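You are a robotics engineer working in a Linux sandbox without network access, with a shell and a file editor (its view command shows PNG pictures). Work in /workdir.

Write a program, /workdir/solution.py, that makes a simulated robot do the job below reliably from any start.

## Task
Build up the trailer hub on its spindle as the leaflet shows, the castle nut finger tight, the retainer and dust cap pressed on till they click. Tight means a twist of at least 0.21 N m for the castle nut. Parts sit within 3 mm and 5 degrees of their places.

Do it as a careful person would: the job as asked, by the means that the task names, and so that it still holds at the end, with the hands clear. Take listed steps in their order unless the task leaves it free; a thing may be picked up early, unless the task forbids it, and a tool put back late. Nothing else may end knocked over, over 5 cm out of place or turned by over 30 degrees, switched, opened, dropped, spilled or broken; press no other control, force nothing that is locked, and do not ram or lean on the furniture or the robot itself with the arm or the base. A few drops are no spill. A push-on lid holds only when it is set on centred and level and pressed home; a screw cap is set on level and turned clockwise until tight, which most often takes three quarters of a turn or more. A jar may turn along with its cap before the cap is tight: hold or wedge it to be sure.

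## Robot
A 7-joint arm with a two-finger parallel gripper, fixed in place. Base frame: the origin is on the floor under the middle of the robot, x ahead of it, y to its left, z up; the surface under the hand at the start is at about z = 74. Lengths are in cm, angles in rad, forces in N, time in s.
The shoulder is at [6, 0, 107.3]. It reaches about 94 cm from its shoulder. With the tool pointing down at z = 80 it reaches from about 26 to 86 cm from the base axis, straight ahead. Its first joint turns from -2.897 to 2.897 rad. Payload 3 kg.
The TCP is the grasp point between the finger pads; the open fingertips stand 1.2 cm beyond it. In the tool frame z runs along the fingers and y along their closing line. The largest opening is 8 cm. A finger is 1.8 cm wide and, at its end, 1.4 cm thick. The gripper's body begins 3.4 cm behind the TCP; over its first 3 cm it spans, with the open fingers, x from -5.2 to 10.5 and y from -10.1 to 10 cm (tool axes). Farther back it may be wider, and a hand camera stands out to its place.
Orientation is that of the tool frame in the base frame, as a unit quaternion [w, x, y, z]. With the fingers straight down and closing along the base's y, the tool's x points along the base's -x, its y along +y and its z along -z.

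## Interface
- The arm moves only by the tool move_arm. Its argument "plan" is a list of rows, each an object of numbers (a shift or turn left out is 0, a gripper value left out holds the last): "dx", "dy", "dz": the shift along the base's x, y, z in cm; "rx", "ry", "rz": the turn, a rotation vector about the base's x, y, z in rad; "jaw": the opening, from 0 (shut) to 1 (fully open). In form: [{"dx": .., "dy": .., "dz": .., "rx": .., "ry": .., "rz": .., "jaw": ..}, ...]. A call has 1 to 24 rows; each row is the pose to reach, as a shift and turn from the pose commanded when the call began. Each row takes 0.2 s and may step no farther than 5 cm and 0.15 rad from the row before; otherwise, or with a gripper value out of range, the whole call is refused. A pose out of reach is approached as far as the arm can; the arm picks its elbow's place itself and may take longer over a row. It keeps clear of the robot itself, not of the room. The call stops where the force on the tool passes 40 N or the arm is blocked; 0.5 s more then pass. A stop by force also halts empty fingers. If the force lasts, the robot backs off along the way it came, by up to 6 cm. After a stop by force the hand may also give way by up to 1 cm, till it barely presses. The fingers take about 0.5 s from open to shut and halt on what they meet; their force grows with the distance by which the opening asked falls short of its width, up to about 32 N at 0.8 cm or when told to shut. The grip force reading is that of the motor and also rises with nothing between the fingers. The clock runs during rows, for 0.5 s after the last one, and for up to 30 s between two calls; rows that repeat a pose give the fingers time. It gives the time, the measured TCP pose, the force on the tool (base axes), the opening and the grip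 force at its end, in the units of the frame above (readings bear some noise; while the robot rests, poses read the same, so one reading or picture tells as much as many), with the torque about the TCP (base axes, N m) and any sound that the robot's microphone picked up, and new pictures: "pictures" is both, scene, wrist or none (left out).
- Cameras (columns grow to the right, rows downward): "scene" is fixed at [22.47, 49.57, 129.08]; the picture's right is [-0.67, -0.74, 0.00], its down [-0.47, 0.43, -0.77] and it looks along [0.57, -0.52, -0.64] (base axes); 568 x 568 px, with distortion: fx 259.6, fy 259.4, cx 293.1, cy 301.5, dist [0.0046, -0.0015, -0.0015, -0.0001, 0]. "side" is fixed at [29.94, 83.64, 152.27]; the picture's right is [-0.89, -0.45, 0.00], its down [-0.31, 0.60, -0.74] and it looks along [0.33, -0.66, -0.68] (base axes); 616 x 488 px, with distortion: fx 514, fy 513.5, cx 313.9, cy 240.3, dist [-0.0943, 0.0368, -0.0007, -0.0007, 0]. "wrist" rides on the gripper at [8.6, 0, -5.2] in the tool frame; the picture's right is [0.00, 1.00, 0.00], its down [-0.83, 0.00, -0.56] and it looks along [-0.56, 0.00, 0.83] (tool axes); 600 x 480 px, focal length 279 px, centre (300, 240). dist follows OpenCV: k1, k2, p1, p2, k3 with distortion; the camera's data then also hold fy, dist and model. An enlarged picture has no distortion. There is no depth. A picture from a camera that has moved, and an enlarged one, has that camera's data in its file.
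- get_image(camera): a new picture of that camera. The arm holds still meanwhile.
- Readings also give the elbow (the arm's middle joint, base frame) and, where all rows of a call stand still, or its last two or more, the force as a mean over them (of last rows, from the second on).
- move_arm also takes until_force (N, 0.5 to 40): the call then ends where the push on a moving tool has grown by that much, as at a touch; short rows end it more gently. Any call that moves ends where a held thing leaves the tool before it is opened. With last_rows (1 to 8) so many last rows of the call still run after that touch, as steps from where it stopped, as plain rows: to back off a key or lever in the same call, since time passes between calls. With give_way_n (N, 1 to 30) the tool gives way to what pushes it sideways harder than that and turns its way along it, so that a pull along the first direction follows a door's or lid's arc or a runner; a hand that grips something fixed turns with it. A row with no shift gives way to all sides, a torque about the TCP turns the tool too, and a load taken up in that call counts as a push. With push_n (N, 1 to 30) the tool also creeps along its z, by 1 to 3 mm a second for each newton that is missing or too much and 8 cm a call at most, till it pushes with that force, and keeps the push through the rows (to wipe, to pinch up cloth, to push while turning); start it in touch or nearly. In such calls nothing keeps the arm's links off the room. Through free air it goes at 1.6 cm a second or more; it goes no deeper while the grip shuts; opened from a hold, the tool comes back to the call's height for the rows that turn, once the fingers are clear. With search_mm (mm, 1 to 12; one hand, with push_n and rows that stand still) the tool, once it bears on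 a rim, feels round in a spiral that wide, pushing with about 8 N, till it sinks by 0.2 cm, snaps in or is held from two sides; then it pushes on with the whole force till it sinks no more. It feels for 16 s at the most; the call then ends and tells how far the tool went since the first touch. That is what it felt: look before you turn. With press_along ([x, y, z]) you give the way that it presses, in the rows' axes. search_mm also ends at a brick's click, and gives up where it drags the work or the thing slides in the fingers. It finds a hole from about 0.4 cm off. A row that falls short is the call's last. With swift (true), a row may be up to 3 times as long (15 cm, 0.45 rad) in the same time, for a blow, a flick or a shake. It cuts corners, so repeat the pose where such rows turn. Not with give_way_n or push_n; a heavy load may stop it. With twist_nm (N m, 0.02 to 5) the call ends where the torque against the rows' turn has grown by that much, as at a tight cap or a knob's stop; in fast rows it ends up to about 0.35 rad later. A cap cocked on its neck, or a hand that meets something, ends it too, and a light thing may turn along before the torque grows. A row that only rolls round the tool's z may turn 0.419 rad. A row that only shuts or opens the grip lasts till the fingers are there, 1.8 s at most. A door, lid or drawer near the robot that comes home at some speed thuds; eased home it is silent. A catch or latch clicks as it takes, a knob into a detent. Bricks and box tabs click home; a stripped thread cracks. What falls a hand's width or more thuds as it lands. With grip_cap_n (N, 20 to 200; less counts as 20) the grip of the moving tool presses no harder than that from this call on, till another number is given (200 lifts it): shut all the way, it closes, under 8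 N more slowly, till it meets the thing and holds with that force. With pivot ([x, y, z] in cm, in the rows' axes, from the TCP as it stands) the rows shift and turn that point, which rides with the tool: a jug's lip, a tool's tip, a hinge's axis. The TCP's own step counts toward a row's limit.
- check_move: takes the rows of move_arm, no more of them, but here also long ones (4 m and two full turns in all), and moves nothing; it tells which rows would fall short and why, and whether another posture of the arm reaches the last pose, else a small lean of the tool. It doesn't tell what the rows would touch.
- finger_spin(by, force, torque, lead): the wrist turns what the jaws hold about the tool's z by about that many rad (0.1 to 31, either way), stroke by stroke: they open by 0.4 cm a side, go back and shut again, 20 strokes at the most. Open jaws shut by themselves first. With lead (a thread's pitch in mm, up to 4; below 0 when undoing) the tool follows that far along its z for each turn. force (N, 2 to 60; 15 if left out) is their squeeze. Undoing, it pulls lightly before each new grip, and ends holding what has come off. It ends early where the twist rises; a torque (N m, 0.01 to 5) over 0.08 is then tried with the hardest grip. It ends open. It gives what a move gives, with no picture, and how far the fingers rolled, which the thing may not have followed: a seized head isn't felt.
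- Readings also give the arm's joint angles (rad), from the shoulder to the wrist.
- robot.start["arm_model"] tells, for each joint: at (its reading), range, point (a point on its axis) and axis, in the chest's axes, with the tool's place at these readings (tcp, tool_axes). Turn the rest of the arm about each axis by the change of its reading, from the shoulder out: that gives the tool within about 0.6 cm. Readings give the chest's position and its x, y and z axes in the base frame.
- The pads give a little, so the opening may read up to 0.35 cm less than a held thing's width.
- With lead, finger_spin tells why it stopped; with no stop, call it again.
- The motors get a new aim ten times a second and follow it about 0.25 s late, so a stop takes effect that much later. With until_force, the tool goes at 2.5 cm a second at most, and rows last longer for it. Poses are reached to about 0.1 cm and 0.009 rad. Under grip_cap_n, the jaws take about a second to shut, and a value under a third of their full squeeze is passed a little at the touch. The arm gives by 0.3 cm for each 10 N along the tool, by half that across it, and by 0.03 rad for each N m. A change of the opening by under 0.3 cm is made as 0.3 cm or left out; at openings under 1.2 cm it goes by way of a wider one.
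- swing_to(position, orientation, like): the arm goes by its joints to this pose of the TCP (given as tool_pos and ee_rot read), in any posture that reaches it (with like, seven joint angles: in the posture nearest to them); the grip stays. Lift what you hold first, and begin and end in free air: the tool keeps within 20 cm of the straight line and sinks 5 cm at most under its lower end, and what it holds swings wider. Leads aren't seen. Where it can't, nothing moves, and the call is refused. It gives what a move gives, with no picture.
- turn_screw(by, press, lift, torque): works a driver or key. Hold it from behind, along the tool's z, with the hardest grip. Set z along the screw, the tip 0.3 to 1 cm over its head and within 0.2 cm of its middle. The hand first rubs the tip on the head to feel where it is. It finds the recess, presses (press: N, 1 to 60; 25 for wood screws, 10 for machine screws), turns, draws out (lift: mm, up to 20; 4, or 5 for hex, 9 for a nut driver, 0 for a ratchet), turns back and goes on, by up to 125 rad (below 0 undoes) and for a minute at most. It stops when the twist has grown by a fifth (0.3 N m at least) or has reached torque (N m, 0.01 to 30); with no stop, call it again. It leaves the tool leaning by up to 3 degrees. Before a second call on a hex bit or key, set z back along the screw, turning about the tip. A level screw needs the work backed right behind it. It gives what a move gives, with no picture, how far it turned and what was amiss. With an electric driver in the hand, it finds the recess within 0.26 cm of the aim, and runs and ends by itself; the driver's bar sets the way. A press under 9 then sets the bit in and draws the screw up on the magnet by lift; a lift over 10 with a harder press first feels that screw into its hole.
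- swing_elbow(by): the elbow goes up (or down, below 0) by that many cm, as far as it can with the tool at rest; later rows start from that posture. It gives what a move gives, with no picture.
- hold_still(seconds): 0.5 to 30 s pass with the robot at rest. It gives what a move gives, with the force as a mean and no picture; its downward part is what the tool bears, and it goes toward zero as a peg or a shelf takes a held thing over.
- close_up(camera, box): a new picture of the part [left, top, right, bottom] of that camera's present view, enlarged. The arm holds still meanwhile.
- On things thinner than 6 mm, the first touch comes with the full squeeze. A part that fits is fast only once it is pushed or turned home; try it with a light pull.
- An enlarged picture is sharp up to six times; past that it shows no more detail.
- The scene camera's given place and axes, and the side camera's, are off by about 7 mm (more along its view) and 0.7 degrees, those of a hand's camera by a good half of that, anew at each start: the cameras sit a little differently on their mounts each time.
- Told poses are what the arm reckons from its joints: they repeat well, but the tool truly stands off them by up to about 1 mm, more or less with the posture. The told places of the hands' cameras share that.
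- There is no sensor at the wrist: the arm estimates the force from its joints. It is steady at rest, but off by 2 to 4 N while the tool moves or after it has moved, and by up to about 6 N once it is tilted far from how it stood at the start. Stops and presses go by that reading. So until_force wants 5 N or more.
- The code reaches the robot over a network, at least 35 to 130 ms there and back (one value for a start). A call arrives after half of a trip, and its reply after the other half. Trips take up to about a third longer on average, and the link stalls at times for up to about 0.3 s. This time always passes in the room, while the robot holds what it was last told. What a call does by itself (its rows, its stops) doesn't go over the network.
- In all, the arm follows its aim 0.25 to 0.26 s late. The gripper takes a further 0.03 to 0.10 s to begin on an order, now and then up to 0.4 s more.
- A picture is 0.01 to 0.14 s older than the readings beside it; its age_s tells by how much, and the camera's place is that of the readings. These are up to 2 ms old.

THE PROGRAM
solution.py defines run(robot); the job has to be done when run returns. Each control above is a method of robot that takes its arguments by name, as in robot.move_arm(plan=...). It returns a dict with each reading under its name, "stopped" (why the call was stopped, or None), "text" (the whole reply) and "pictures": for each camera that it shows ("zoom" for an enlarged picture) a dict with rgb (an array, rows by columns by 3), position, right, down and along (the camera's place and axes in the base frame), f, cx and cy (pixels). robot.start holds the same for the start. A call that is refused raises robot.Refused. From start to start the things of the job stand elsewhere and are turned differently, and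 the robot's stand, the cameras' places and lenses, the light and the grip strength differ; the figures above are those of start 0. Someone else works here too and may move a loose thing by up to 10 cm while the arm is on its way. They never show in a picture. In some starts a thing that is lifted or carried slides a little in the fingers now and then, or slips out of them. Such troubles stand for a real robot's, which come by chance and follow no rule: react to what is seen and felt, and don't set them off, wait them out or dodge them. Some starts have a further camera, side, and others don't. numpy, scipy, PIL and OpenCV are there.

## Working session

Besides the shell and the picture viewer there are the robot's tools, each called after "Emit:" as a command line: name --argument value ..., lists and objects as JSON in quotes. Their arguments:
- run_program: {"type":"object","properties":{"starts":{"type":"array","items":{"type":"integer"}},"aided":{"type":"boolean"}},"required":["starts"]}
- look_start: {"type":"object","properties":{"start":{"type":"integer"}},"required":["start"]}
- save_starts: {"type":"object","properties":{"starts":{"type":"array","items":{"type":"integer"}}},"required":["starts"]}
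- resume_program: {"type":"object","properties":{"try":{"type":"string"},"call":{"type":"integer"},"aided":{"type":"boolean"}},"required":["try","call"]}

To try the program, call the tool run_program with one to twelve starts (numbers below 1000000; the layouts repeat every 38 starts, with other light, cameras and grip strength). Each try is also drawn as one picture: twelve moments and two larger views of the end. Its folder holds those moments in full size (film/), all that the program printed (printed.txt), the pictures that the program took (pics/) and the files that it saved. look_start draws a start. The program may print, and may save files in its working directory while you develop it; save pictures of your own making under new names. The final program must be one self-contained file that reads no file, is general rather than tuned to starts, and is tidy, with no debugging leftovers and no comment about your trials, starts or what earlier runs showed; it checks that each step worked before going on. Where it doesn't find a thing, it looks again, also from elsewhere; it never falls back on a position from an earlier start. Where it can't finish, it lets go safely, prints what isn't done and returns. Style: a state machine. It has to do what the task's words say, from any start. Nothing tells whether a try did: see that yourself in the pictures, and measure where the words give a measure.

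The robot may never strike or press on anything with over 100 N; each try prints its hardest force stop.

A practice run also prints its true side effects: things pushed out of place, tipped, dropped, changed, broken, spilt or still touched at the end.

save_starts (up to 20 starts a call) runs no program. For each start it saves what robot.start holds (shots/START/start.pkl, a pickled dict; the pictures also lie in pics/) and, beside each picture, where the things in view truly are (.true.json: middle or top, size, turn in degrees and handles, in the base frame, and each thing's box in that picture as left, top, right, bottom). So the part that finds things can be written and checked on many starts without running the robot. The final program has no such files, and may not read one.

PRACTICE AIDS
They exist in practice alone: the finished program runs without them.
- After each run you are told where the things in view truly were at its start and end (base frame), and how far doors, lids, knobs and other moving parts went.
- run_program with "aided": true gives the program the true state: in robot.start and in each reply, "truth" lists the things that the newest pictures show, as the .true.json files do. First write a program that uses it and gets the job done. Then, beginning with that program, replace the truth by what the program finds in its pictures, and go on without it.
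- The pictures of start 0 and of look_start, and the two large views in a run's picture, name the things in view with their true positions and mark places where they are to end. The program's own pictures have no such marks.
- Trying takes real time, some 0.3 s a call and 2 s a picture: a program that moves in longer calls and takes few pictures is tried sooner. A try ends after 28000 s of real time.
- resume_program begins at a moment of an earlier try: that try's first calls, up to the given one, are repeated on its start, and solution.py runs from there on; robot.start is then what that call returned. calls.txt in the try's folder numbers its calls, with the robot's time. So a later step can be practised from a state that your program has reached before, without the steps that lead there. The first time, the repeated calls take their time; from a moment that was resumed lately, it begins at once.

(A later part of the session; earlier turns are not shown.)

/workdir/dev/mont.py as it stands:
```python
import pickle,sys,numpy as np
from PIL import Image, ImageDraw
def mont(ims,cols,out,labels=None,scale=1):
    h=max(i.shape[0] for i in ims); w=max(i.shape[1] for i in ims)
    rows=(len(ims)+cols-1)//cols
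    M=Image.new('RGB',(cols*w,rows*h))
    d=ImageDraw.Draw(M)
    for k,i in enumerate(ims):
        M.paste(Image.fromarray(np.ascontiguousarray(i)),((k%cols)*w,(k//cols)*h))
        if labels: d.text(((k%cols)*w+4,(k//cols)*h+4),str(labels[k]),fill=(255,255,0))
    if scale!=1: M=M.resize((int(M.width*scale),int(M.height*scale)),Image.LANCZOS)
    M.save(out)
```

```bash
cd /workdir && cat src/d_job.py; cat dev/hook.py dev/build.py
```

```text
# ---------------------------------------------------------------- the job

SPINDLE_TOP = BENCH + SPINDLE.height
HUB_RIM = BENCH + WHEEL_HUB.seat + HUB.height
CLEAR_HEIGHT = SPINDLE_TOP + 6.0         # with the TCP this high the hand passes over everything
SURVEY_HEIGHT = BENCH + 36.0
VIEWPOINTS = [(-24, 0), (-2, 0), (-12, 22), (-12, -22), (-36, 18), (-36, -18)]   # ahead of, left of the spindle
NUT_TORQUE, NUT_PITCH = 0.35, 1.5
GOOD_MATCH = 0.5
TRIES_PER_PART = 10


class GiveUp(Exception):
    """The job can't be finished."""


class Job:
    """The state machine. Each state is a method that does one step, checks it and names the next state."""

    def __init__(self, robot):
        self.robot, self.arm = robot, Arm(robot)
        self.eye = Eye(self.arm)
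        self.todo = list(PARTS)
        self.places = {}                 # where the loose parts lie
        self.tries = dict.fromkeys(PARTS, 0)
        self.spindle = self.leaflet = self.chart = None
        self.part = self.grasp = self.held = None      # held is the part's pose in the tool frame

    def run(self):
        state = self.find_spindle
        try:
            while state:
                try:
                    state = state()
                except (Interrupted, self.robot.Refused):
                    state = self.recover
        except GiveUp as reason:
            self.stop(reason)

    # ---- what is known about the bench

    @property
    def fitted(self):
        return [part for part in PARTS if part not in self.todo]

    @property
    def work_axes(self):
        return tool_axes(bearing(self.spindle.foot))

    def seat_of(self, part):
        return Pose(self.spindle.foot + part.seat * UP)

    def hiders(self):
        """What stands on the plate and may hide an edge."""
        return [(SPINDLE.inside, self.spindle)] + [(part.shape.inside, self.seat_of(part)) for part in self.fitted]

    def columns(self, without=(), fitted=()):
        """The obstacles on the bench, as upright cylinders."""
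        middle = self.spindle.foot[:2]
        columns = [(*middle, 1.25, SPINDLE_TOP - 1.5), (*middle, 0.95, SPINDLE_TOP), (*middle, 3.5, BENCH + 3.8)]
        columns += [(*corner[:2], 1.6, BENCH + 0.8)
                    for corner in self.spindle.place(box_points((-3.6, 3.6), (-5.6, 5.6), (0, 0), 3.6))]
        for part in PARTS:
            if part in self.fitted or part in fitted:
                columns += part.columns(self.seat_of(part).foot)
            elif part in self.places and part not in without:
                columns += part.columns(self.places[part].foot)
        return columns

    def grasp_of(self, part, without=(), fitted=()):
        return plan_grasp(part, self.places[part], self.columns((part, *without), fitted), self.leaflet)

    def carrying_height(self):
        return max(CLEAR_HEIGHT, SPINDLE_TOP + 2.5 + self.held.foot[2])

    # ---- looking

    def sight_spindle(self, guess, reach):
        view = self.eye.close(SPINDLE, guess, reach + 0.5)
        pose = search(view, SPINDLE, guess, lattice(*[(way, reach, reach / 8) for way in np.eye(3)]), blur=2.5)
        pose = refine(view, SPINDLE, pose, freedom(0.5, 0.5, 0.5, 0.015, 0.015, 0.03))
        points = view.visible(SPINDLE, pose)[0]
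        return view, pose, points, view.project(pose.place(points))

    def sight_leaflet(self, chart):
        """The leaflet's foot is where the bench's green ends behind the spindle."""
        strips = self.spindle.place(lattice((ACROSS, 14, 1.0))[:, None] + np.outer(np.arange(8, 34, 0.25), ALONG))
        green = cv2.blur(chart.view.sample(chart.colours["green"], strips), (5, 1)) > 0.5
        ends = 8 + 0.25 * (green * np.arange(green.shape[1])).max(1)
        return Pose(self.spindle.place(np.percentile(ends, 60) * ALONG), self.spindle.axes)

    def sight_loose(self, parts, guess, reach):
        """Which of these parts lies near the guess, and how: (part, pose), or None."""
        view = self.eye.close(parts[0].shape, guess, reach + (3.5 if parts[0].shape is WASHER else 0.7))
        fits = [(part, self.fit_loose(view, part, guess, reach)) for part in parts]
        part, pose = max(fits, key=lambda fit: fit[1].match)
        return (part, pose) if pose.match > GOOD_MATCH else None

    def fit_loose(self, view, part, guess, reach):
        shape, sight = part.shape, view.camera()[0] - guess.foot
        turns = np.outer(np.arange(0, shape.period or 0.1, 0.13), UP)
        fits = []
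        for height in (0, 0.8, REST_HEIGHT) if shape is WASHER else (0, 0.8):
            pose = Pose(guess.foot + sight * (BENCH + height - guess.foot[2]) / sight[2])
            if height == 0.8 and level_distance(pose.foot, self.spindle.foot) > 9:
                continue
            pose = search(view, shape, pose, level_grid(reach, 0.1), turns, self.hiders(), blur=2.5)
            fits.append(refine(view, shape, pose, freedom(0.3, 0.3, rz=0.1 * bool(shape.period)), self.hiders()))
        pose = max(fits, key=lambda fit: fit.match)
        if shape is WASHER:
            pose.axes = turn(self.rail_yaw(view, pose) * UP)
        return pose

    @staticmethod
    def rail_yaw(view, washer):
        """The direction in which the wooden rest is longest."""
        offsets = level_grid(5.0, 0.2)
        wood = view.sample(view.colours()["wood"], (washer.foot - 0.8 * UP + offsets)[None])[0]
        wood *= np.linalg.norm(offsets, axis=1) < 5.0
        if wood.sum() < 50:
            return 0.0
        spread = np.cov(offsets[:, :2].T, aweights=wood)
        return 0.5 * np.arctan2(2 * spread[0, 1], spread[0, 0] - spread[1, 1])

    def update_places(self, chart):
        """Checks the places of the loose parts against a wide picture, and looks closer at what is new."""
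        ahead, aside, _ = np.moveaxis(self.leaflet.local(chart.grid), -1, 0)
        allowed = ((ahead < 0) | (np.abs(aside) > 30)) & (level_distance(chart.grid, self.spindle.foot) > 3.5)
        seen = set()
        for look in ("seal", "retainer", "washer", "hub", "nut", "cap", "bearing"):
            alike = [part for part in self.todo if part.look == look]
            candidates = chart.places(look, allowed) if alike else []
            seen.update(part for part in alike if part in self.places
                        and any(level_distance(foot, self.places[part].foot) < 1.2 for _, foot in candidates))
            for score, foot in candidates:
                missing = [part for part in alike if part not in seen]
                if not missing or score < 0.5 and all(part in self.places for part in missing):
                    break
                if any(level_distance(foot, self.places[part].foot) < part.shape.radius + 1 for part in seen):
                    continue
                guess = Pose(foot + UP * (REST_HEIGHT if look == "washer" else 0))
                found = self.sight_loose(missing, guess, 2.0 if look == "hub" else 1.2)
                if found:
                    self.places[found[0]] = found[1]
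                    seen.add(found[0])

    def sight_held(self):
        """The part's pose in the tool frame, or None if it isn't between the fingers."""
        part, hand = self.part, self.arm.pose
        squash = np.diag([1, min((self.arm.opening + 0.06) / part.width, 1) if part.squash else 1, 1])
        guess = Pose(hand.place(self.held.foot), hand.axes @ squash @ self.held.axes)
        view = self.eye.close(part.shape, guess, 0.8)
        along, across, out = hand.axes.T
        shifts = lattice((along, 0.9, 0.07), (out, 0.8, 0.07))
        pose = search(view, part.shape, guess, shifts, np.outer(span(0.4, 0.08), across))
        ways = freedom(0.2, 0.03, 0.1, 0.01, 0.03, 0.03 * bool(part.shape.period), hand.axes)
        pose = refine(view, part.shape, pose, ways)
        axes = np.linalg.inv(hand.axes @ squash) @ pose.axes
        return Pose(hand.local(pose.foot), axes) if pose.match > GOOD_MATCH else None

    def sight_fitted(self, part):
        """The part's pose on the spindle, or None if it doesn't show there."""
        self.arm.travel(at_height(self.spindle.foot, CLEAR_HEIGHT + 1), self.work_axes, CLEAR_HEIGHT)
        shape, seat = part.shape, self.seat_of(part)
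        view = self.eye.close(shape, seat, 1.0)
        turns = np.outer(np.arange(0, shape.period or 0.1, 0.1), UP)
        shifts = level_grid(0.1, 0.05)[:, None] + np.outer(np.arange(-0.3, 2.0, 0.08), UP)
        pose = search(view, shape, seat, shifts.reshape(-1, 3), turns, self.hiders())
        pose = refine(view, shape, pose, freedom(0.03, 0.03, 0.2, 0.02, 0.02, 0.05 * bool(shape.period)), self.hiders())
        return pose if pose.match > GOOD_MATCH else None

    # ---- states

    def find_spindle(self):
        view = self.eye.first
        for angle in (0.4, -0.1, 0.9, -0.6, 1.4, None):
            for _, foot in BenchMap(view).places("spindle"):
                close = self.eye.close(SPINDLE_AND_PLATE, Pose(foot), 4.0)
                turns = np.outer(bearing(foot) + np.arange(-np.pi / 2, np.pi / 2, 0.05), UP)
                pose = search(close, SPINDLE_AND_PLATE, Pose(foot), level_grid(3.5, 0.2), turns, blur=2.5)
                pose = refine(close, SPINDLE_AND_PLATE, pose, freedom(1, 1, 0.4, 0.007, 0.007, 0.1), reaches=(6, 4, 4))
                if pose.match > 0.35:
                    self.spindle = Pose(at_height(pose.foot, BENCH), turn(pose.yaw * UP))
                    return self.calibrate
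            if angle is not None:
                self.arm.travel(at_height(SHOULDER + 33 * heading(angle), SURVEY_HEIGHT), tool_axes(angle), SURVEY_HEIGHT)
                view = self.eye.wide()
        raise GiveUp("the spindle wasn't found")

    def calibrate(self):
        facing, sightings = bearing(self.spindle.foot), []
        for back, above, roll in ((16, 17, 0), (0, 12, -1.5), (0, 8, 2.6), (0, 10, 1.3), (0, 6, 0)):
            position = at_height(self.spindle.foot - back * heading(facing), SPINDLE_TOP + above)
            self.arm.travel(position, tool_axes(facing + roll), position[2])
            sighting = self.sight_spindle(self.spindle, 1.0 if len(sightings) < 3 else 0.4)
            if sighting[1].match > 0.35:
                sightings.append(sighting)
                self.spindle = self.eye.calibrate(sightings)
        if len(sightings) < 4:
            raise GiveUp("the spindle couldn't be measured")
        return self.survey

    def survey(self):
        """Looks over the bench, from further places as long as a part is missing."""
        for ahead, aside in VIEWPOINTS:
            out = (self.spindle.place(np.array([ahead, aside, 0])) - SHOULDER) * [1, 1, 0]
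            position = at_height(SHOULDER + unit(out) * np.clip(np.linalg.norm(out), 30, 72), SURVEY_HEIGHT)
            self.arm.travel(position, tool_axes(self.spindle.yaw), CLEAR_HEIGHT)
            chart = BenchMap(self.eye.wide())
            if (ahead, aside) == VIEWPOINTS[0]:
                self.chart, self.leaflet = chart, self.leaflet or self.sight_leaflet(chart)
            self.update_places(chart)
            if all(part in self.places for part in self.todo):
                break
        if self.todo[0] not in self.places:
            raise GiveUp(f"the {self.todo[0].name} wasn't found")
        return self.choose

    def choose(self):
        """Picks the next part, or first one that the hub would shut in, or the hub where it is in the way."""
        def cost(part, **changes):
            grasp = self.grasp_of(part, **changes)
            return grasp.cost if grasp else 999.0

        self.part = self.todo[0]
        if self.part is WHEEL_HUB:
            for part in self.todo[1:]:
                if part in self.places and self.tries[part] < 3 and cost(part, fitted=[WHEEL_HUB]) > cost(part) + 2:
                    self.part = part
                    break
        if self.part is not WHEEL_HUB and WHEEL_HUB in self.places and self.tries[WHEEL_HUB] < 3:
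            if cost(self.part) > cost(self.part, without=[WHEEL_HUB]) + 4:
                self.part = WHEEL_HUB
        return self.approach

    def approach(self):
        """Hovers over the part and looks again, since it may have been moved."""
        part = self.part
        self.tries[part] += 1
        if self.tries[part] > TRIES_PER_PART:
            raise GiveUp(f"the {part.name} couldn't be fitted")
        for _ in range(3):
            place, self.grasp = self.places[part], self.grasp_of(part)
            if not self.grasp:
                raise GiveUp(f"the {part.name} is out of reach")
            self.arm.jaws(self.grasp.opening)
            self.arm.travel(place.foot + self.grasp.shift + 7 * UP, self.grasp.axes, CLEAR_HEIGHT)
            found = self.sight_loose([part], place, 1.5)
            if not found:
                break
            self.places[part] = found[1]
            if np.linalg.norm(found[1].foot - place.foot) < 0.7:
                return self.grip
        del self.places[part]
        return self.survey

    def grip(self):
        part, grasp, arm = self.part, self.grasp, self.arm
        place = self.places.pop(part)
        if arm.move(place.foot + grasp.shift + 1.5 * UP, grasp.axes, 0.5, until_force=8):
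            return self.recover
        found = self.sight_loose([part], place, 0.6)
        if not found:
            return self.recover
        place = found[1]
        arm.go(place.foot + grasp.shift + 1.5 * UP, grasp.axes)
        if arm.feel_down(place.foot + grasp.shift, grasp.axes) > 0.35:
            return self.recover
        arm.jaws(part.width - part.squash if part.squash else 0)
        if not -0.6 < arm.opening - part.width + part.squash < 0.6:
            return self.recover
        axes = arm.axes.T @ (place.axes if part.shape.period else turn(grasp.yaw * UP))
        self.held = Pose(arm.pose.local(place.foot) * [1, 0, 1], axes)
        arm.go(arm.position + 2 * UP, step=1.0)
        return self.carry if part is self.todo[0] and not grasp.tilt else self.set_down

    def set_down(self):
        """Stands the part on a free spot, where it can be gripped from straight above."""
        arm, part = self.arm, self.part
        pose = plan_set_down(part, arm.pose, self.held, self.chart, self.columns(), self.leaflet)
        if not pose:
            raise GiveUp(f"there is no room to put down the {part.name}")
        position, axes = pose
        arm.travel(position + 2 * UP, axes, self.carrying_height())
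        arm.feel_down(position, axes)
        self.places[part] = Pose(at_height(arm.pose.place(self.held.foot), BENCH), arm.axes @ self.held.axes)
        self.let_go()
        return self.survey

    def carry(self):
        """Brings the part over the spindle and measures how it sits in the fingers."""
        self.arm.travel(at_height(self.spindle.foot, self.carrying_height()), self.work_axes, self.carrying_height())
        held = self.sight_held()
        if not held:
            return self.recover
        self.held = held
        return self.put_on

    def tool_pose_for(self, z):
        """The tool's position and axes with the held part level on the spindle's axis, its foot at z."""
        axes = turn(-lean_of(self.work_axes @ self.held.axes[:, 2])) @ self.work_axes
        return at_height(self.spindle.foot, z) - axes @ self.held.foot, axes

    def put_on(self):
        """Lowers the part over the spindle as far as the hand can follow, or till it bears."""
        arm, part = self.arm, self.part
        top = max([SPINDLE_TOP] + [self.seat_of(other).foot[2] + other.shape.height for other in self.fitted])
        arm.go(*self.tool_pose_for(top + 0.8), step=1.0, settle=1)
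        position, axes = self.tool_pose_for(BENCH + part.touch)
        floor = HUB_RIM + TIP + 0.1 if WHEEL_HUB in self.fitted else SPINDLE_TOP - 3.0
        goal = at_height(position, max(position[2] - 0.5, floor))
        for force in (7, 11, 15):
            arm.feel_down(goal, axes, force)
            if arm.position[2] < max(position[2], floor) + 0.25:
                return {"slip": self.release, "screw": self.screw, "press": self.press}[part.fitting]
        return self.carry

    def release(self):
        self.let_go()
        return self.inspect

    def screw(self):
        for _ in range(4):
            reply = self.arm.read(self.robot.finger_spin(by=31, force=15, torque=NUT_TORQUE, lead=NUT_PITCH))
            if reply["stopped"]:
                break
        self.let_go()
        return self.inspect

    def press(self):
        for force in (10, 20, 30, 30):
            if self.arm.push(force):
                break
        self.let_go()
        return self.inspect

    def inspect(self):
        part = self.part
        pose = self.sight_fitted(part)
        if not pose or pose.foot[2] - self.seat_of(part).foot[2] > 0.25 or pose.tilt > 0.07:
            raise GiveUp(f"the {part.name} isn't in its place")
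        self.todo.remove(part)
        return self.survey if self.todo else self.finish

    def recover(self):
        self.let_go()
        self.arm.move(at_height(self.arm.position, max(self.arm.position[2], CLEAR_HEIGHT)), step=2.0)
        return self.survey

    def finish(self):
        self.arm.move(at_height(self.arm.position, SURVEY_HEIGHT))
        print("The hub is built up.")

    def let_go(self):
        self.arm.jaws(self.part.width + 2.3)
        self.held = None

    def stop(self, reason):
        print(f"Stopped: {reason}. Not fitted: {', '.join(part.name for part in self.todo)}.")


def run(robot):
    Job(robot).run()


# ======== development hook (never part of the final program)
import pickle as _pk, time as _tm
np.set_printoptions(precision=2, suppress=True, linewidth=200)
_LOG = []
_LAST = {}
_NAMES = {id(v): k for k, v in list(globals().items()) if isinstance(v, Shape)}
_TRUE = {"SEAL": "seal", "NARROW_END_UP": "bearing", "WIDE_END_UP": "bearing", "HUB": "hub", "WASHER": "washer", "NUT": "castle", "RETAINER": "retainer", "CAP": "cap"}


class _Spy:
    def __init__(s, robot):
        s._r = robot; s.start = robot.start; s.Refused = robot.Refused; s.n = 0

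    def __getattr__(s, name):
        f = getattr(s._r, name)

        def call(**kw):
            try:
                r = f(**kw)
            except s._r.Refused as e:
                print('   REFUSED', name, str(e)[:200]); raise
            s.n += 1; _LAST['n'] = s.n
            if 'tool_pos' in r: _LAST['r'] = r
            if name in ('get_image', 'close_up'):
                pic = dict(list(r['pictures'].values())[0])
                pic['rgb'] = cv2.imencode('.png', pic['rgb'])[1]
                _LOG.append(dict(pic=pic, truth=r.get('truth'), n=s.n, state=_LAST.get('state'), fits=[],
                                 p=_LAST.get('r', s.start)['tool_pos'], q=_LAST.get('r', s.start)['ee_rot']))
            else:
                odd = {k: v for k, v in r.items() if k in ('stopped', 'heard', 'fingers rolled') and v or 'reach' in k}
                if odd or 'push_n' in kw or name == 'finger_spin':
                    print('     ', s.n, name, {k: v for k, v in kw.items() if k != 'plan'}, 'p', r['tool_pos'], 'F', r['force'], 'op', r['opening'], str(odd)[:90])
            return r
        return call


_refine = refine


def refine(view, shape, pose, ways, hiders=(), **kw):
    out = _refine(view, shape, pose, ways, hiders, **kw)
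    name = _NAMES.get(id(shape), '?'); e = _LOG[-1]; note = ''
    if e['truth'] and name in _TRUE:
        ts = [t for t in e['truth'] if _TRUE[name] in t['name']]
        if ts:
            mid = out.place(shape.height / 2 * UP)
            t = min(ts, key=lambda t: np.linalg.norm(mid - t['centre']))
            note = f"err {mid - t['centre']} true tilt {t['tilt']}"
    e['fits'].append(dict(shape=name, foot=out.foot.copy(), axes=out.axes.copy(), match=out.match, mount=view.mount.copy(), start=(pose.foot.copy(), pose.axes.copy()), ways=ways,
                          px=view.project(out.place(view.visible(shape, out, hiders)[0]))))
    print(f"    fit[{len(_LOG) - 1}] {name} {out.foot} tilt {np.degrees(out.tilt):.1f} m {out.match:.2f} s {pose.match:.2f} {note}")
    return out


def _wrap(name):
    f = getattr(Job, name)

    def state(self):
        _LAST['state'] = name + ' ' + (self.part.name if self.part else '')
        r = _LAST.get('r', {})
        print(f"[{_LAST.get('n')}] t={r.get('time')} {_LAST['state']} p {self.arm.position} op {self.arm.opening}" + (f" held {self.held.foot} {self.held.axes[:, 2]}" if self.held else ''))
        try:
            return f(self)
        except (Interrupted, GiveUp) as e:
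            print('   !!', type(e).__name__, e); raise
        finally:
            if name == 'calibrate': print('    mount', self.eye.mount * [1, 1, 1, 100, 100, 100], 'spindle', self.spindle.foot, round(self.spindle.yaw, 3))
            if name == 'approach' and self.grasp: g = self.grasp; print(f"    grasp yaw {wrap(g.yaw - bearing(self.arm.position)):.2f} tilt {g.tilt} shift {g.shift} room {g.room:.1f}")
            if name == 'survey' and self.leaflet and 'leaf' not in _LAST: _LAST['leaf'] = 1; print('    leaflet', self.spindle.local(self.leaflet.foot))
    setattr(Job, name, state)


for _n in STATES_FOR_HOOK:
    _wrap(_n)


def run(robot):
    job = Job(_Spy(robot))
    try:
        job.run()
    finally:
        print('END t', _LAST.get('r', {}).get('time'), 'calls', _LAST.get('n'), 'pictures', len(_LOG), 'cpu', round(_tm.process_time()))
        _pk.dump(_LOG, open('log.pkl', 'wb'))
import sys,re
src=''.join(open(f'/workdir/src/{n}.py').read() for n in ('a_vision','b_arm','c_plan','d_job'))
open('/workdir/dev/prog.py','w').write(src)
if 'final' not in sys.argv:
    st=src[src.index('# ---- states'):]
    if '# ---- helpers' in st: st=st[:st.index('# ---- helpers')]
    states=[n for n in re.findall(r'    def (\w+)\(self\):',st) if n!='let_go']
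    src+='\nSTATES_FOR_HOOK='+repr(states)+open('/workdir/dev/hook.py').read()
    for a in sys.argv[1:]:
        src+='\n'+open(a).read()
open('/workdir/solution.py','w').write(src)
compile(src,'solution.py','exec'); print('built',len(src.splitlines()))
```

View /workdir/start0/pics/000_scene.png

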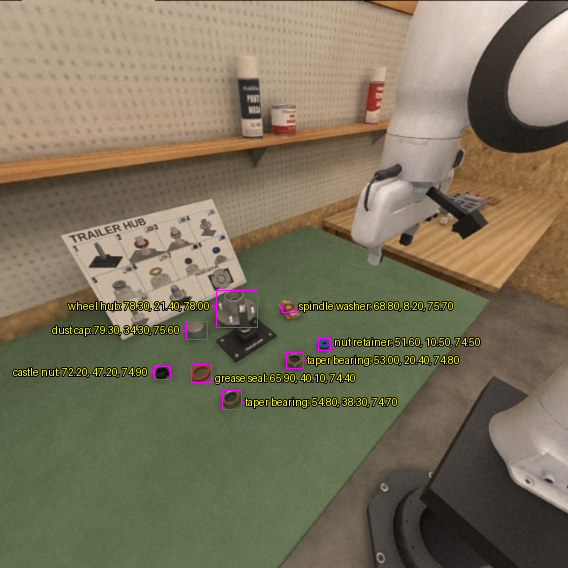

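```bash
cd /workdir && cat runs/016_start0/printed.txt | cut -c1-170 | tail -120; cat runs/017_start0/printed.txt | cut -c1-200 | tail -40; cat dev/o_t.py
```

```text
    fit[30] HUB [78.26 21.34 74.  ] tilt 0.0 m 0.84 s 0.64 err [-0.04 -0.06  0.  ] true tilt 0
[87] t=122.1 carry wheel hub p [78.28 21.35 82.77] op 5.66 held [-0.   -0.    6.78] [ 0.  0. -1.]
    fit[31] HUB [68.12 24.99 89.55] tilt 0.4 m 0.95 s 0.57 err [-0.01 -0.01 -0.05] true tilt 0
[90] t=125.3 put_on wheel hub p [68.02 25.   96.37] op 5.66 held [-0.09 -0.06  6.82] [ 0.01  0.   -1.  ]
      94 move_arm {'until_force': 7} p [68.02, 25.05, 85.12] F [0.2, -0.8, -3.8] op 5.66 {'stopped': "stopped in row 2: the force on the tool changed by as much as was as
[94] t=137.5 release wheel hub p [68.02 25.05 85.12] op 5.66 held [-0.09 -0.06  6.82] [ 0.01  0.   -1.  ]
[95] t=138.4 inspect wheel hub p [68.04 25.06 85.14] op 7.95
    fit[32] HUB [68.04 25.05 78.33] tilt 0.4 m 0.89 s 0.63 err [ 0.07  0.04 -0.07] true tilt 1
[98] t=140.8 survey wheel hub p [68.06 25.04 94.1 ] op 7.95
[100] t=143.4 choose wheel hub p [ 44.07  24.92 110.01] op 7.95
[100] t=143.4 approach outer bearing p [ 44.07  24.92 110.01] op 7.95
    fit[34] WIDE_END_UP [52.99 20.38 74.  ] tilt 0.0 m 0.91 s 0.64 err [-0.01 -0.02 -0.05] true tilt 180
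    grasp yaw -0.00 tilt 0.0 shift [-0.  -0.   1.8] room 4.1
[104] t=148.7 grip outer bearing p [52.97 20.45 82.81] op 6.36
    fit[35] WIDE_END_UP [52.95 20.37 74.  ] tilt 0.0 m 0.61 s 0.62 err [-0.05 -0.03 -0.05] true tilt 180
[110] t=157.8 carry outer bearing p [52.89 20.4  77.79] op 4.3 held [-0.01 -0.    1.82] [ 0.  0. -1.]
    fit[36] WIDE_END_UP [68.08 25.   91.24] tilt 0.2 m 0.87 s 0.55 err [-0.02 -0.   -0.01] true tilt 180
[113] t=161.3 put_on outer bearing p [68.02 25.01 93.11] op 4.3 held [-0.06 -0.03  1.87] [ 0.  0. -1.]
[115] t=165.8 release outer bearing p [68.02 25.07 87.65] op 4.3 held [-0.06 -0.03  1.87] [ 0.  0. -1.]
[116] t=166.7 inspect outer bearing p [68.01 25.06 87.64] op 6.71
    fit[37] WIDE_END_UP [68.06 25.03 84.22] tilt 0.1 m 0.95 s 0.74 err [ 0.06  0.03 -0.03] true tilt 180
[119] t=168.9 survey outer bearing p [68.05 24.99 94.04] op 6.71
[121] t=171.6 choose outer bearing p [ 44.05  25.02 109.98] op 6.71
[121] t=171.6 approach spindle washer p [ 44.05  25.02 109.98] op 6.71
    fit[39] WASHER [69.68  7.86 74.  ] tilt 0.0 m 0.34 s 0.45 err [ 0.88 -0.34 -0.65] true tilt 0
    fit[39] WASHER [68.81  8.29 75.6 ] tilt 0.0 m 0.88 s 0.60 err [0.01 0.09 0.05] true tilt 0
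    grasp yaw -0.69 tilt 0.0 shift [-0.    0.    0.95] room 1.1
[125] t=178.2 grip spindle washer p [68.83  8.36 83.61] op 5.8
    fit[40] WASHER [70.25  7.34 74.  ] tilt 0.0 m 0.33 s 0.38 err [ 1.45 -0.86 -0.65] true tilt 0
    fit[40] WASHER [68.78  8.31 75.6 ] tilt 0.0 m 0.92 s 0.57 err [-0.02  0.11  0.05] true tilt 0
[131] t=187.4 carry spindle washer p [68.7   8.27 78.48] op 3.58 held [-0.01  0.    0.93] [ 0.01  0.01 -1.  ]
    fit[41] WASHER [68.08 25.   92.21] tilt 0.2 m 0.90 s 0.58 err [-0.02 -0.   -0.04] true tilt 0
[134] t=191.5 put_on spindle washer p [68.07 25.02 93.16] op 3.58 held [ 0.   -0.03  0.95] [ 0.    0.01 -1.  ]
      136 move_arm {'until_force': 7} p [68.07, 24.99, 87.89] F [-0.3, -0.2, 2.5] op 3.58 {'stopped': "stopped in row 5: the force on the tool changed by as much as was a
[136] t=195.7 release spindle washer p [68.07 24.99 87.89] op 3.58 held [ 0.   -0.03  0.95] [ 0.    0.01 -1.  ]
[137] t=196.7 inspect spindle washer p [68.07 24.99 87.88] op 6.09
    fit[42] WASHER [67.96 24.95 85.76] tilt 0.2 m 0.89 s 0.66 err [-0.04 -0.05  0.01] true tilt 0
[140] t=198.9 survey spindle washer p [68.05 25.01 94.14] op 6.09
[142] t=201.6 choose spindle washer p [ 44.08  24.97 109.98] op 6.09
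[142] t=201.6 approach castle nut p [ 44.08  24.97 109.98] op 6.09
    fit[44] NUT [72.18 47.19 74.  ] tilt 0.0 m 0.93 s 0.44 err [-0.02 -0.01  0.  ] true tilt 0
    grasp yaw 0.23 tilt 0.12 shift [-0.  -0.   1.8] room 2.0
[146] t=208.0 grip castle nut p [72.14 47.24 82.85] op 4.89
    fit[45] NUT [72.15 47.16 74.  ] tilt 0.0 m 0.84 s 0.43 err [-0.05 -0.04  0.  ] true tilt 0
[152] t=217.7 set_down castle nut p [72.14 47.16 77.72] op 2.81 held [ 0.21 -0.    1.75] [-0.12 -0.   -0.99]
[157] t=226.2 survey castle nut p [60.38 47.12 75.77] op 5.21
[160] t=230.5 choose castle nut p [ 44.08  24.93 110.  ] op 5.21
[160] t=230.5 approach castle nut p [ 44.08  24.93 110.  ] op 5.21
    fit[47] NUT [60.41 47.13 74.  ] tilt 0.0 m 0.89 s 0.47 err [0.01 0.03 0.  ] true tilt 0
    grasp yaw 0.14 tilt 0.0 shift [-0.  -0.   1.8] room 5.7
[164] t=236.4 grip castle nut p [60.37 47.1  82.83] op 4.91
    fit[48] NUT [60.41 47.07 74.  ] tilt 0.0 m 0.85 s 0.44 err [ 0.01 -0.03  0.  ] true tilt 0
[170] t=245.6 carry castle nut p [60.44 47.03 77.78] op 2.8 held [0.01 0.   1.82] [-0.  0. -1.]
    fit[49] NUT [68.13 24.95 91.29] tilt 0.4 m 0.64 s 0.33 err [-0.07 -0.05 -0.01] true tilt 0
[173] t=249.7 put_on castle nut p [68.08 24.98 93.11] op 2.8 held [-0.04 -0.04  1.82] [-0.   -0.01 -1.  ]
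      175 move_arm {'until_force': 7} p [68.04, 25.05, 88.88] F [0.8, -0.5, 0.4] op 2.81 {'stopped': "stopped in row 6: the force on the tool changed by as much as was as
[175] t=253.8 screw castle nut p [68.04 25.05 88.88] op 2.81 held [-0.04 -0.04  1.82] [-0.   -0.01 -1.  ]
      176 finger_spin {'by': 31, 'force': 15, 'torque': 0.35, 'lead': 1.5} p [68.02, 25.03, 88.58] F [0.7, -0.4, 0.0] op 4.41 {'fingers rolled': 17.977}
      177 finger_spin {'by': 31, 'force': 15, 'torque': 0.35, 'lead': 1.5} p [68.01, 24.94, 88.18] F [1.6, 0.4, -0.8] op 4.4 {'fingers rolled': 15.533}
      178 finger_spin {'by': 31, 'force': 15, 'torque': 0.35, 'lead': 1.5} p [68.0, 24.98, 88.19] F [1.4, -1.0, 0.4] op 4.4 {'stopped': 'the twist at the wrist rose to th
[179] t=395.6 inspect castle nut p [68.   24.98 88.2 ] op 5.19
    fit[50] NUT [68.03 25.01 85.98] tilt 0.1 m 0.91 s 0.50 err [ 0.02  0.01 -0.02] true tilt 0
[182] t=398.8 survey castle nut p [68.08 25.1  94.08] op 5.19
[184] t=401.8 choose castle nut p [ 44.04  25.   110.01] op 5.19
[184] t=401.8 approach nut retainer p [ 44.04  25.   110.01] op 5.19
    fit[52] RETAINER [51.55 10.51 74.  ] tilt 0.0 m 0.99 s 0.75 err [-0.05  0.01  0.  ] true tilt 0
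    grasp yaw 0.00 tilt 0.0 shift [-0.   -0.    1.35] room 5.2
[188] t=406.4 grip nut retainer p [51.62 10.55 82.41] op 5.19
    fit[53] RETAINER [51.48 10.46 74.  ] tilt 0.0 m 0.44 s 0.63 err [-0.12 -0.04  0.  ] true tilt 0
[190] t=409.6 recover nut retainer p [51.53 10.55 76.87] op 5.19
[192] t=413.6 survey nut retainer p [51.48 10.58 93.17] op 5.6
    fit[55] RETAINER [51.59 10.58 74.  ] tilt 0.0 m 0.94 s 0.81 err [-0.01  0.08  0.  ] true tilt 0
[195] t=415.8 choose nut retainer p [ 44.11  25.03 109.98] op 5.6
[195] t=415.8 approach nut retainer p [ 44.11  25.03 109.98] op 5.6
    fit[56] RETAINER [51.56 10.5  74.  ] tilt 0.0 m 0.99 s 0.78 err [-0.04 -0.    0.  ] true tilt 0
    grasp yaw -0.00 tilt 0.0 shift [-0.   -0.    1.35] room 5.2
[199] t=420.8 grip nut retainer p [51.6  10.59 82.31] op 5.31
    fit[57] RETAINER [51.47 10.49 74.  ] tilt 0.0 m 0.36 s 0.73 err [-0.13 -0.01  0.  ] true tilt 0
[201] t=423.9 recover nut retainer p [51.6  10.46 76.88] op 5.31
[203] t=428.0 survey nut retainer p [51.51 10.47 93.17] op 5.6
    fit[59] RETAINER [51.59 10.57 74.  ] tilt 0.0 m 0.95 s 0.81 err [-0.01  0.07  0.  ] true tilt 0
[206] t=430.2 choose nut retainer p [ 44.06  24.98 110.01] op 5.6
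[206] t=430.2 approach nut retainer p [ 44.06  24.98 110.01] op 5.6
    fit[60] RETAINER [51.56 10.5  74.  ] tilt 0.0 m 0.95 s 0.76 err [-0.04  0.    0.  ] true tilt 0
    grasp yaw -0.00 tilt 0.0 shift [-0.   -0.    1.35] room 5.2
[210] t=435.8 grip nut retainer p [51.62 10.58 82.35] op 5.31
    fit[61] RETAINER [51.48 10.49 74.  ] tilt 0.0 m 0.36 s 0.70 err [-0.12 -0.01  0.  ] true tilt 0
[212] t=439.1 recover nut retainer p [51.59 10.54 76.91] op 5.31
[214] t=443.2 survey nut retainer p [51.52 10.54 93.14] op 5.6
    fit[63] RETAINER [51.61 10.56 74.  ] tilt 0.0 m 0.99 s 0.80 err [0.01 0.06 0.  ] true tilt 0
[217] t=445.4 choose nut retainer p [ 44.1   25.   109.98] op 5.6
[217] t=445.4 approach nut retainer p [ 44.1   25.   109.98] op 5.6
    fit[64] RETAINER [51.55 10.51 74.  ] tilt 0.0 m 0.99 s 0.73 err [-0.05  0.01  0.  ] true tilt 0
    grasp yaw 0.00 tilt 0.0 shift [-0.   -0.    1.35] room 5.2
[221] t=450.5 grip nut retainer p [51.61 10.55 82.32] op 5.31
    fit[65] RETAINER [51.5  10.49 74.  ] tilt 0.0 m 0.51 s 0.66 err [-0.1  -0.01  0.  ] true tilt 0
[227] t=458.7 carry nut retainer p [51.48 10.48 77.32] op 3.21 held [0.02 0.   1.31] [ 0.  0. -1.]
    fit[66] RETAINER [68.11 25.05 91.69] tilt 0.1 m 0.82 s 0.58 err [ 0.01  0.05 -0.11] true tilt 0
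[230] t=462.5 put_on nut retainer p [68.06 25.02 93.1 ] op 3.21 held [-0.05  0.01  1.41] [-0.  0. -1.]
[232] t=466.2 press nut retainer p [68.   25.01 88.91] op 3.21 held [-0.05  0.01  1.41] [-0.  0. -1.]
      233 move_arm {'push_n': 10, 'give_way_n': 3} p [68.0, 25.0, 88.9] F [-1.1, 0.3, 10.4] op 3.21 {}
      234 move_arm {'push_n': 20, 'give_way_n': 3} p [67.99, 25.03, 88.8] F [-1.0, -0.4, 19.6] op 3.21 {}
      235 move_arm {'push_n': 30, 'give_way_n': 3} p [67.92, 24.99, 88.71] F [1.2, -0.4, 29.0] op 3.21 {'heard': 'snap'}
[236] t=474.2 inspect nut retainer p [67.99 25.03 88.66] op 5.6
   !! Interrupted the pose is out of reach
[237] t=475.2 recover nut retainer p [67.59 24.84 91.28] op 5.6
[239] t=476.9 survey nut retainer p [67.57 24.82 93.1 ] op 5.6
    fit[68] RETAINER [85.25 24.54 74.  ] tilt 0.0 m 0.32 s 0.22 err [ 17.25  -0.46 -13.5 ] true tilt 0
    fit[69] RETAINER [85.2  24.55 74.  ] tilt 0.0 m 0.27 s 0.21 err [ 17.2   -0.45 -13.5 ] true tilt 0
    fit[70] RETAINER [85.08 26.11 74.  ] tilt 0.0 m 0.25 s 0.15 err [ 17.08   1.11 -13.5 ] true tilt 0
    fit[72] RETAINER [75.48 24.94 74.  ] tilt 0.0 m 0.00 s 0.00 err [  7.48  -0.06 -13.5 ] true tilt 0
    fit[72] RETAINER [75.13 24.93 74.8 ] tilt 0.0 m 0.00 s 0.00 err [  7.13  -0.07 -12.7 ] true tilt 0
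    fit[74] RETAINER [78.38 14.25 74.  ] tilt 0.0 m 0.32 s 0.27 err [ 10.38 -10.75 -13.5 ] true tilt 0
    fit[75] RETAINER [77.62 13.73 74.  ] tilt 0.0 m 0.24 s 0.17 err [  9.62 -11.27 -13.5 ] true tilt 0
    fit[76] RETAINER [77.89 17.38 74.  ] tilt 0.0 m 0.30 s 0.16 err [  9.89  -7.62 -13.5 ] true tilt 0
    fit[78] RETAINER [78.46 36.8  74.  ] tilt 0.0 m 0.22 s 0.26 err [ 10.46  11.8  -13.5 ] true tilt 0
    fit[79] RETAINER [74.65 35.77 74.  ] tilt 0.0 m 0.49 s 0.23 err [  6.65  10.77 -13.5 ] true tilt 0
   !! GiveUp the nut retainer wasn't found
Stopped: the nut retainer wasn't found. Not fitted: nut retainer, dust cap.
END t 496.9 calls 260 pictures 82 cpu 32
start 470.6 [67.99, 25.02, 88.82] [0.006, -0.188, 0.982, 0.002] [-1.0, -0.4, 19.6] 3.21 None 
push 472.8 [67.93, 24.98, 88.71] [0.01, -0.188, 0.982, 0.002] [1.2, -0.4, 29.0] 3.21 None 
jaw 474.2 [68.0, 25.04, 88.64] [0.009, -0.187, 0.982, 0.002] [0.0, -1.3, 0.1] 5.6 None time: 474.2 | tool_pos: [68.0, 25.04, 88.64] | ee_rot: [0.009, -0.187, 0.982, 0.002] | force: [0.0, -1.3, 0.1] | 
hold 475.8 [68.0, 25.04, 88.65] [0.009, -0.187, 0.982, 0.002] [0.0, -1.1, 0.2] 5.6 None 
zero 476.6 [68.0, 25.04, 88.65] [0.009, -0.187, 0.982, 0.002] [0.0, -1.2, 0.1] 5.6 None 
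up 477.5 [67.52, 24.82, 90.88] [0.002, -0.192, 0.981, 0.0] [1.2, 0.1, -1.3] 5.6 None time: 477.5 | tool_pos: [67.52, 24.82, 90.88] | ee_rot: [0.002, -0.192, 0.981, 0.0] | force: [1.2, 0.1, -1.3] | wri
hold 479.1 [67.54, 24.83, 90.87] [0.002, -0.191, 0.982, 0.0] [1.2, 0.0, -1.3] 5.6 None 
def run(robot):
    def sh(t,r): print(t,r['time'],r['tool_pos'],r['ee_rot'],r['force'],r['opening'],r['stopped'],r['text'][:330].replace('\n',' | ') if t in('jaw','up') else '')
    sh('start',robot.start)
    sh('push',robot.move_arm(plan=[{}]*8,push_n=30,give_way_n=3))
    sh('jaw',robot.move_arm(plan=[{'jaw':0.7}]))
    sh('hold',robot.hold_still(seconds=1))
    sh('zero',robot.move_arm(plan=[{}]))
    sh('up',robot.move_arm(plan=[{'dz':2},{'dz':4}]))
    sh('hold',robot.hold_still(seconds=1))
```

```bash
cd /workdir && cat dev/lab.py dev/show.py dev/t_rings.py; ls runs/016_start0 runs/016_start0/film
```

```text
import sys,importlib; sys.path.insert(0,'/workdir/dev')
from show import *
from prog import *
import prog
np.set_printoptions(precision=3,suppress=True,linewidth=180)
def view_of(l,mount=None):
    pic=dict(l['pic']); pic['rgb']=rgb(l)
    return View(pic,l['fits'][0]['mount'] if mount is None else mount)
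def hand_of(l): return Pose(np.array(l['p'],float),Rotation.from_quat(np.roll(l['q'],-1)).as_matrix())
def overlay(v,shape,pose,hiders=(),k=2):
    im=cv2.resize(v.rgb,None,fx=k,fy=k,interpolation=cv2.INTER_CUBIC)
    for p in (v.project(pose.place(v.visible(shape,pose,hiders)[0]))+0.5)*k-0.5: cv2.circle(im,(int(p[0]*8),int(p[1]*8)),10,(0,255,255),-1,cv2.LINE_AA,3)
    return im[::-1,::-1]
def visible_mask(v,shape,pose,hiders=()):
    pts=v.visible(shape,pose,hiders)[0]
    keys={tuple(p) for p in pts}
    return np.array([tuple(p) in keys for p in shape.points])
def fit_params(make,par,sig,items,reaches=(8,6,4,3,3,2,2)):
    """items: (view,pose,ways)"""
    par=np.array(par,float); sig=np.array(sig,float); p0=par.copy(); xs=[np.zeros(len(w)) for _,_,w in items]
    for reach in reaches:
        sh=make(par); C=[]
        for (v,pose,w),x in zip(items,xs):
            P=pose.moved(x@w,sh.height/2); m=visible_mask(v,sh,P)
            px,n=v.normals(P,sh.points[m],sh.tangents[m]); o,ok=v.edges(px,n,reach)
            C.append((np.where(m)[0][ok],(px+o[:,None]*n)[ok],n[ok],m.sum()))
        J=[(make(par+0.01*e).points-sh.points)/0.01 for e in np.eye(len(par))]
        def res(z,parts=False):
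            pts=sh.points+np.tensordot(z[:len(par)]-par,J,1); k=len(par); R=[]
            for (v,pose,w),(idx,t,n,_) in zip(items,C):
                x=z[k:k+len(w)]; k+=len(w)
                R.append(((v.project(pose.moved(x@w,sh.height/2).place(pts[idx]))-t)*n).sum(1))
            return R if parts else np.concatenate(R+[(z[:len(par)]-p0)/sig*0.5,z[len(par):]*0.5])
        z=least_squares(res,np.r_[par,np.concatenate(xs)],loss='cauchy',f_scale=0.3*reach,max_nfev=8).x
        R=res(z,True); k=len(par); par=z[:k]
        for i,x in enumerate(xs): xs[i]=z[k:k+len(x)]; k+=len(x)
    sh=make(par)
    return par,[pose.moved(x@w,sh.height/2) for (v,pose,w),x in zip(items,xs)],[round((np.abs(r)<1.2).sum()/c[3],2) for r,c in zip(R,C)],(R,C)
import sys,glob,cv2; sys.path.insert(0,'/workdir/dev')
from mont import *
def load(run):
    d=sorted(glob.glob('/workdir/runs/*'))[-1] if run=='-' else glob.glob('/workdir/runs/'+run+'*')[0]
    L=pickle.load(open(d+'/log.pkl','rb'))
    for i,l in enumerate(L): l['i']=i; l['run']=d.split('/')[-1]
    return L
def rgb(l): return cv2.imdecode(l['pic']['rgb'],1)
def draw(l,over=True):
    im=rgb(l)
    if over and l['fits']:
        f=max(l['fits'],key=lambda f:f['match'])
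        for p in f['px']: cv2.circle(im,(int(p[0]*8),int(p[1]*8)),8,(255,0,255),-1,cv2.LINE_AA,3)
    return im[::-1,::-1]
def label(l): return f"{l['run']} {l['i']} {l['state']} "+' '.join(f"{f['match']:.2f}" for f in l['fits'])
if __name__=='__main__':
    S=[]
    for a in sys.argv[1:]:
        if ':' not in a: continue
        run,sel=a.split(':',1); L=load(run)
        S+=[L[i] for i in eval(sel)] if sel[0] in '[r' and not sel[:3]=='rec' else [l for l in L if sel in (l['state'] or '')]
    cols=4 if len(S)>6 else 3
    mont([draw(l,'raw' not in sys.argv) for l in S],min(cols,len(S)),'/tmp/m1.png',[label(l) for l in S],scale=0.7 if len(S)>6 else 1)
from lab import *
import re
name=sys.argv[1]; runs=sys.argv[2].split(','); rings=eval(sys.argv[3]); fixed=eval(sys.argv[4]) if len(sys.argv)>4 else []
old=getattr(prog,name)
def make(p): return Shape([ring(r,z) for r,z in np.reshape(p,(-1,2))],old.inside,old.radius,old.height)
items=[];tr=[]
for run in runs:
    for l in load(run):
        fs=[f for f in l['fits'] if f['shape']==name and f['match']>0.45]
        st=l['state'].split()[0] if l['state'] else ''
        if not fs or st not in('approach','grip','carry') or (name=='SEAL' and st=='carry'): continue
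        f=max(fs,key=lambda f:f['match'])
        w=freedom(0.1,0.1,0.1,0.005,0.005) 
        items.append((view_of(l),Pose(f['foot'],f['axes']),w))
        t=min(l['truth'],key=lambda t:np.linalg.norm(np.array(t['centre'])-f['foot']))
        tr.append((st,np.r_[t['centre'][:2],t['foot_top_z'][0]]))
p0=np.ravel(rings); sig=np.full(len(p0),0.05); sig[fixed]=0.0001
par,P,m,(R,C)=fit_params(make,p0,sig,items,reaches=(5,4,3,2.5,2))
good=np.zeros(len(rings));tot=np.zeros(len(rings))
for r,c in zip(R,C):
    np.add.at(tot,c[0]//64,1); np.add.at(good,c[0][np.abs(r)<1]//64,1)
print(name,[tuple(float(x) for x in r) for r in par.reshape(-1,2).round(3)]); print(' good',(good/np.maximum(tot,1)).round(2),tot)
for (st,t),p,mm,it in zip(tr,P,m,items): print('  ',st[:4],mm,(p.foot-t).round(2),'d',round(np.linalg.norm(it[0].camera()[0]-p.foot),1),end=';')
print()
ks=[k for k,t in enumerate(tr) if t[0]=='carry'][:1]+[k for k,t in enumerate(tr) if t[0]=='grip'][:1]
if len(ks)<2: ks+=[0]
mont([overlay(items[k][0],make(par),P[k]) for k in ks],2,f'/tmp/r_{name}.png',scale=0.7)
runs/016_start0:
calls.txt
film
film.png
log.pkl
pics
printed.txt
solution.py

runs/016_start0/film:
00_0s.png
01_28s.png
02_47s.png
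03_75s.png
04_92s.png
05_120s.png
06_143s.png
07_182s.png
08_214s.png
09_315s.png
10_416s.png
11_497s.png
```

```bash
cd /workdir && python dev/build.py >/dev/null && python dev/show.py "016:[56,57,66]" raw
```

```text
(no output)
```

View /tmp/m1.png

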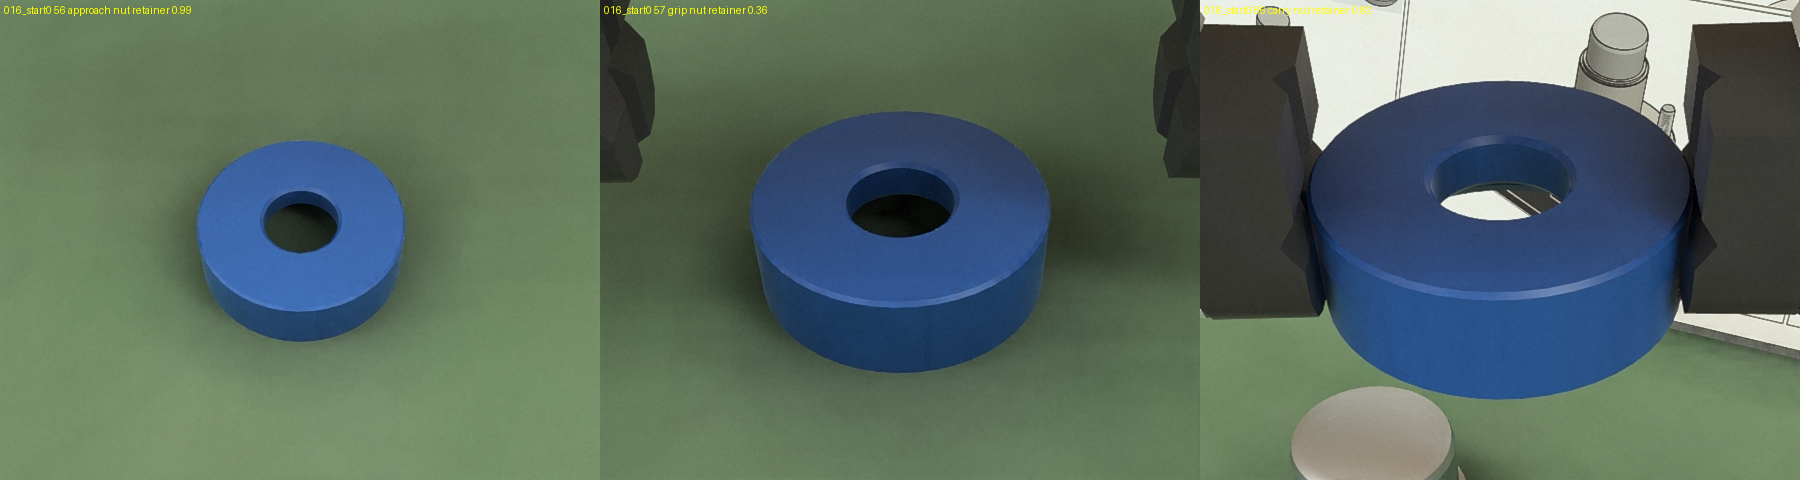

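```bash
cd /workdir && sed -i "s/f\['match'\]>0.45/f['match']>0.33/" dev/t_rings.py && python dev/t_rings.py RETAINER 016 "[(1.65,0.95),(1.6,1.0),(0.65,1.0),(0.6,0.95),(0.6,0.55),(1.64,0.04)]" "[3]"
```

```text
RETAINER [(1.623, 1.0), (1.623, 1.0), (0.634, 1.042), (0.585, 0.988), (0.598, 0.626), (1.625, 0.056)]
 good [0.97 0.97 0.88 0.97 0.92 0.99] [572. 572. 539. 575. 255. 278.]
   appr 0.94 [-0.07  0.    0.01] d 15.4;   grip 0.96 [-0.08 -0.03 -0.05] d 11.2;   appr 0.95 [-0.06 -0.01  0.02] d 15.3;   grip 0.94 [-0.08 -0.   -0.06] d 11.3;   appr 0.94 [-0.05  0.    0.  ] d 15.3;   grip 0.96 [-0.07 -0.   -0.06] d 11.3;   appr 0.94 [-0.07 -0.    0.02] d 15.3;   grip 0.96 [-0.07 -0.   -0.04] d 11.2;   carr 0.91 [-0.04  0.03 -0.09] d 10.3;
```

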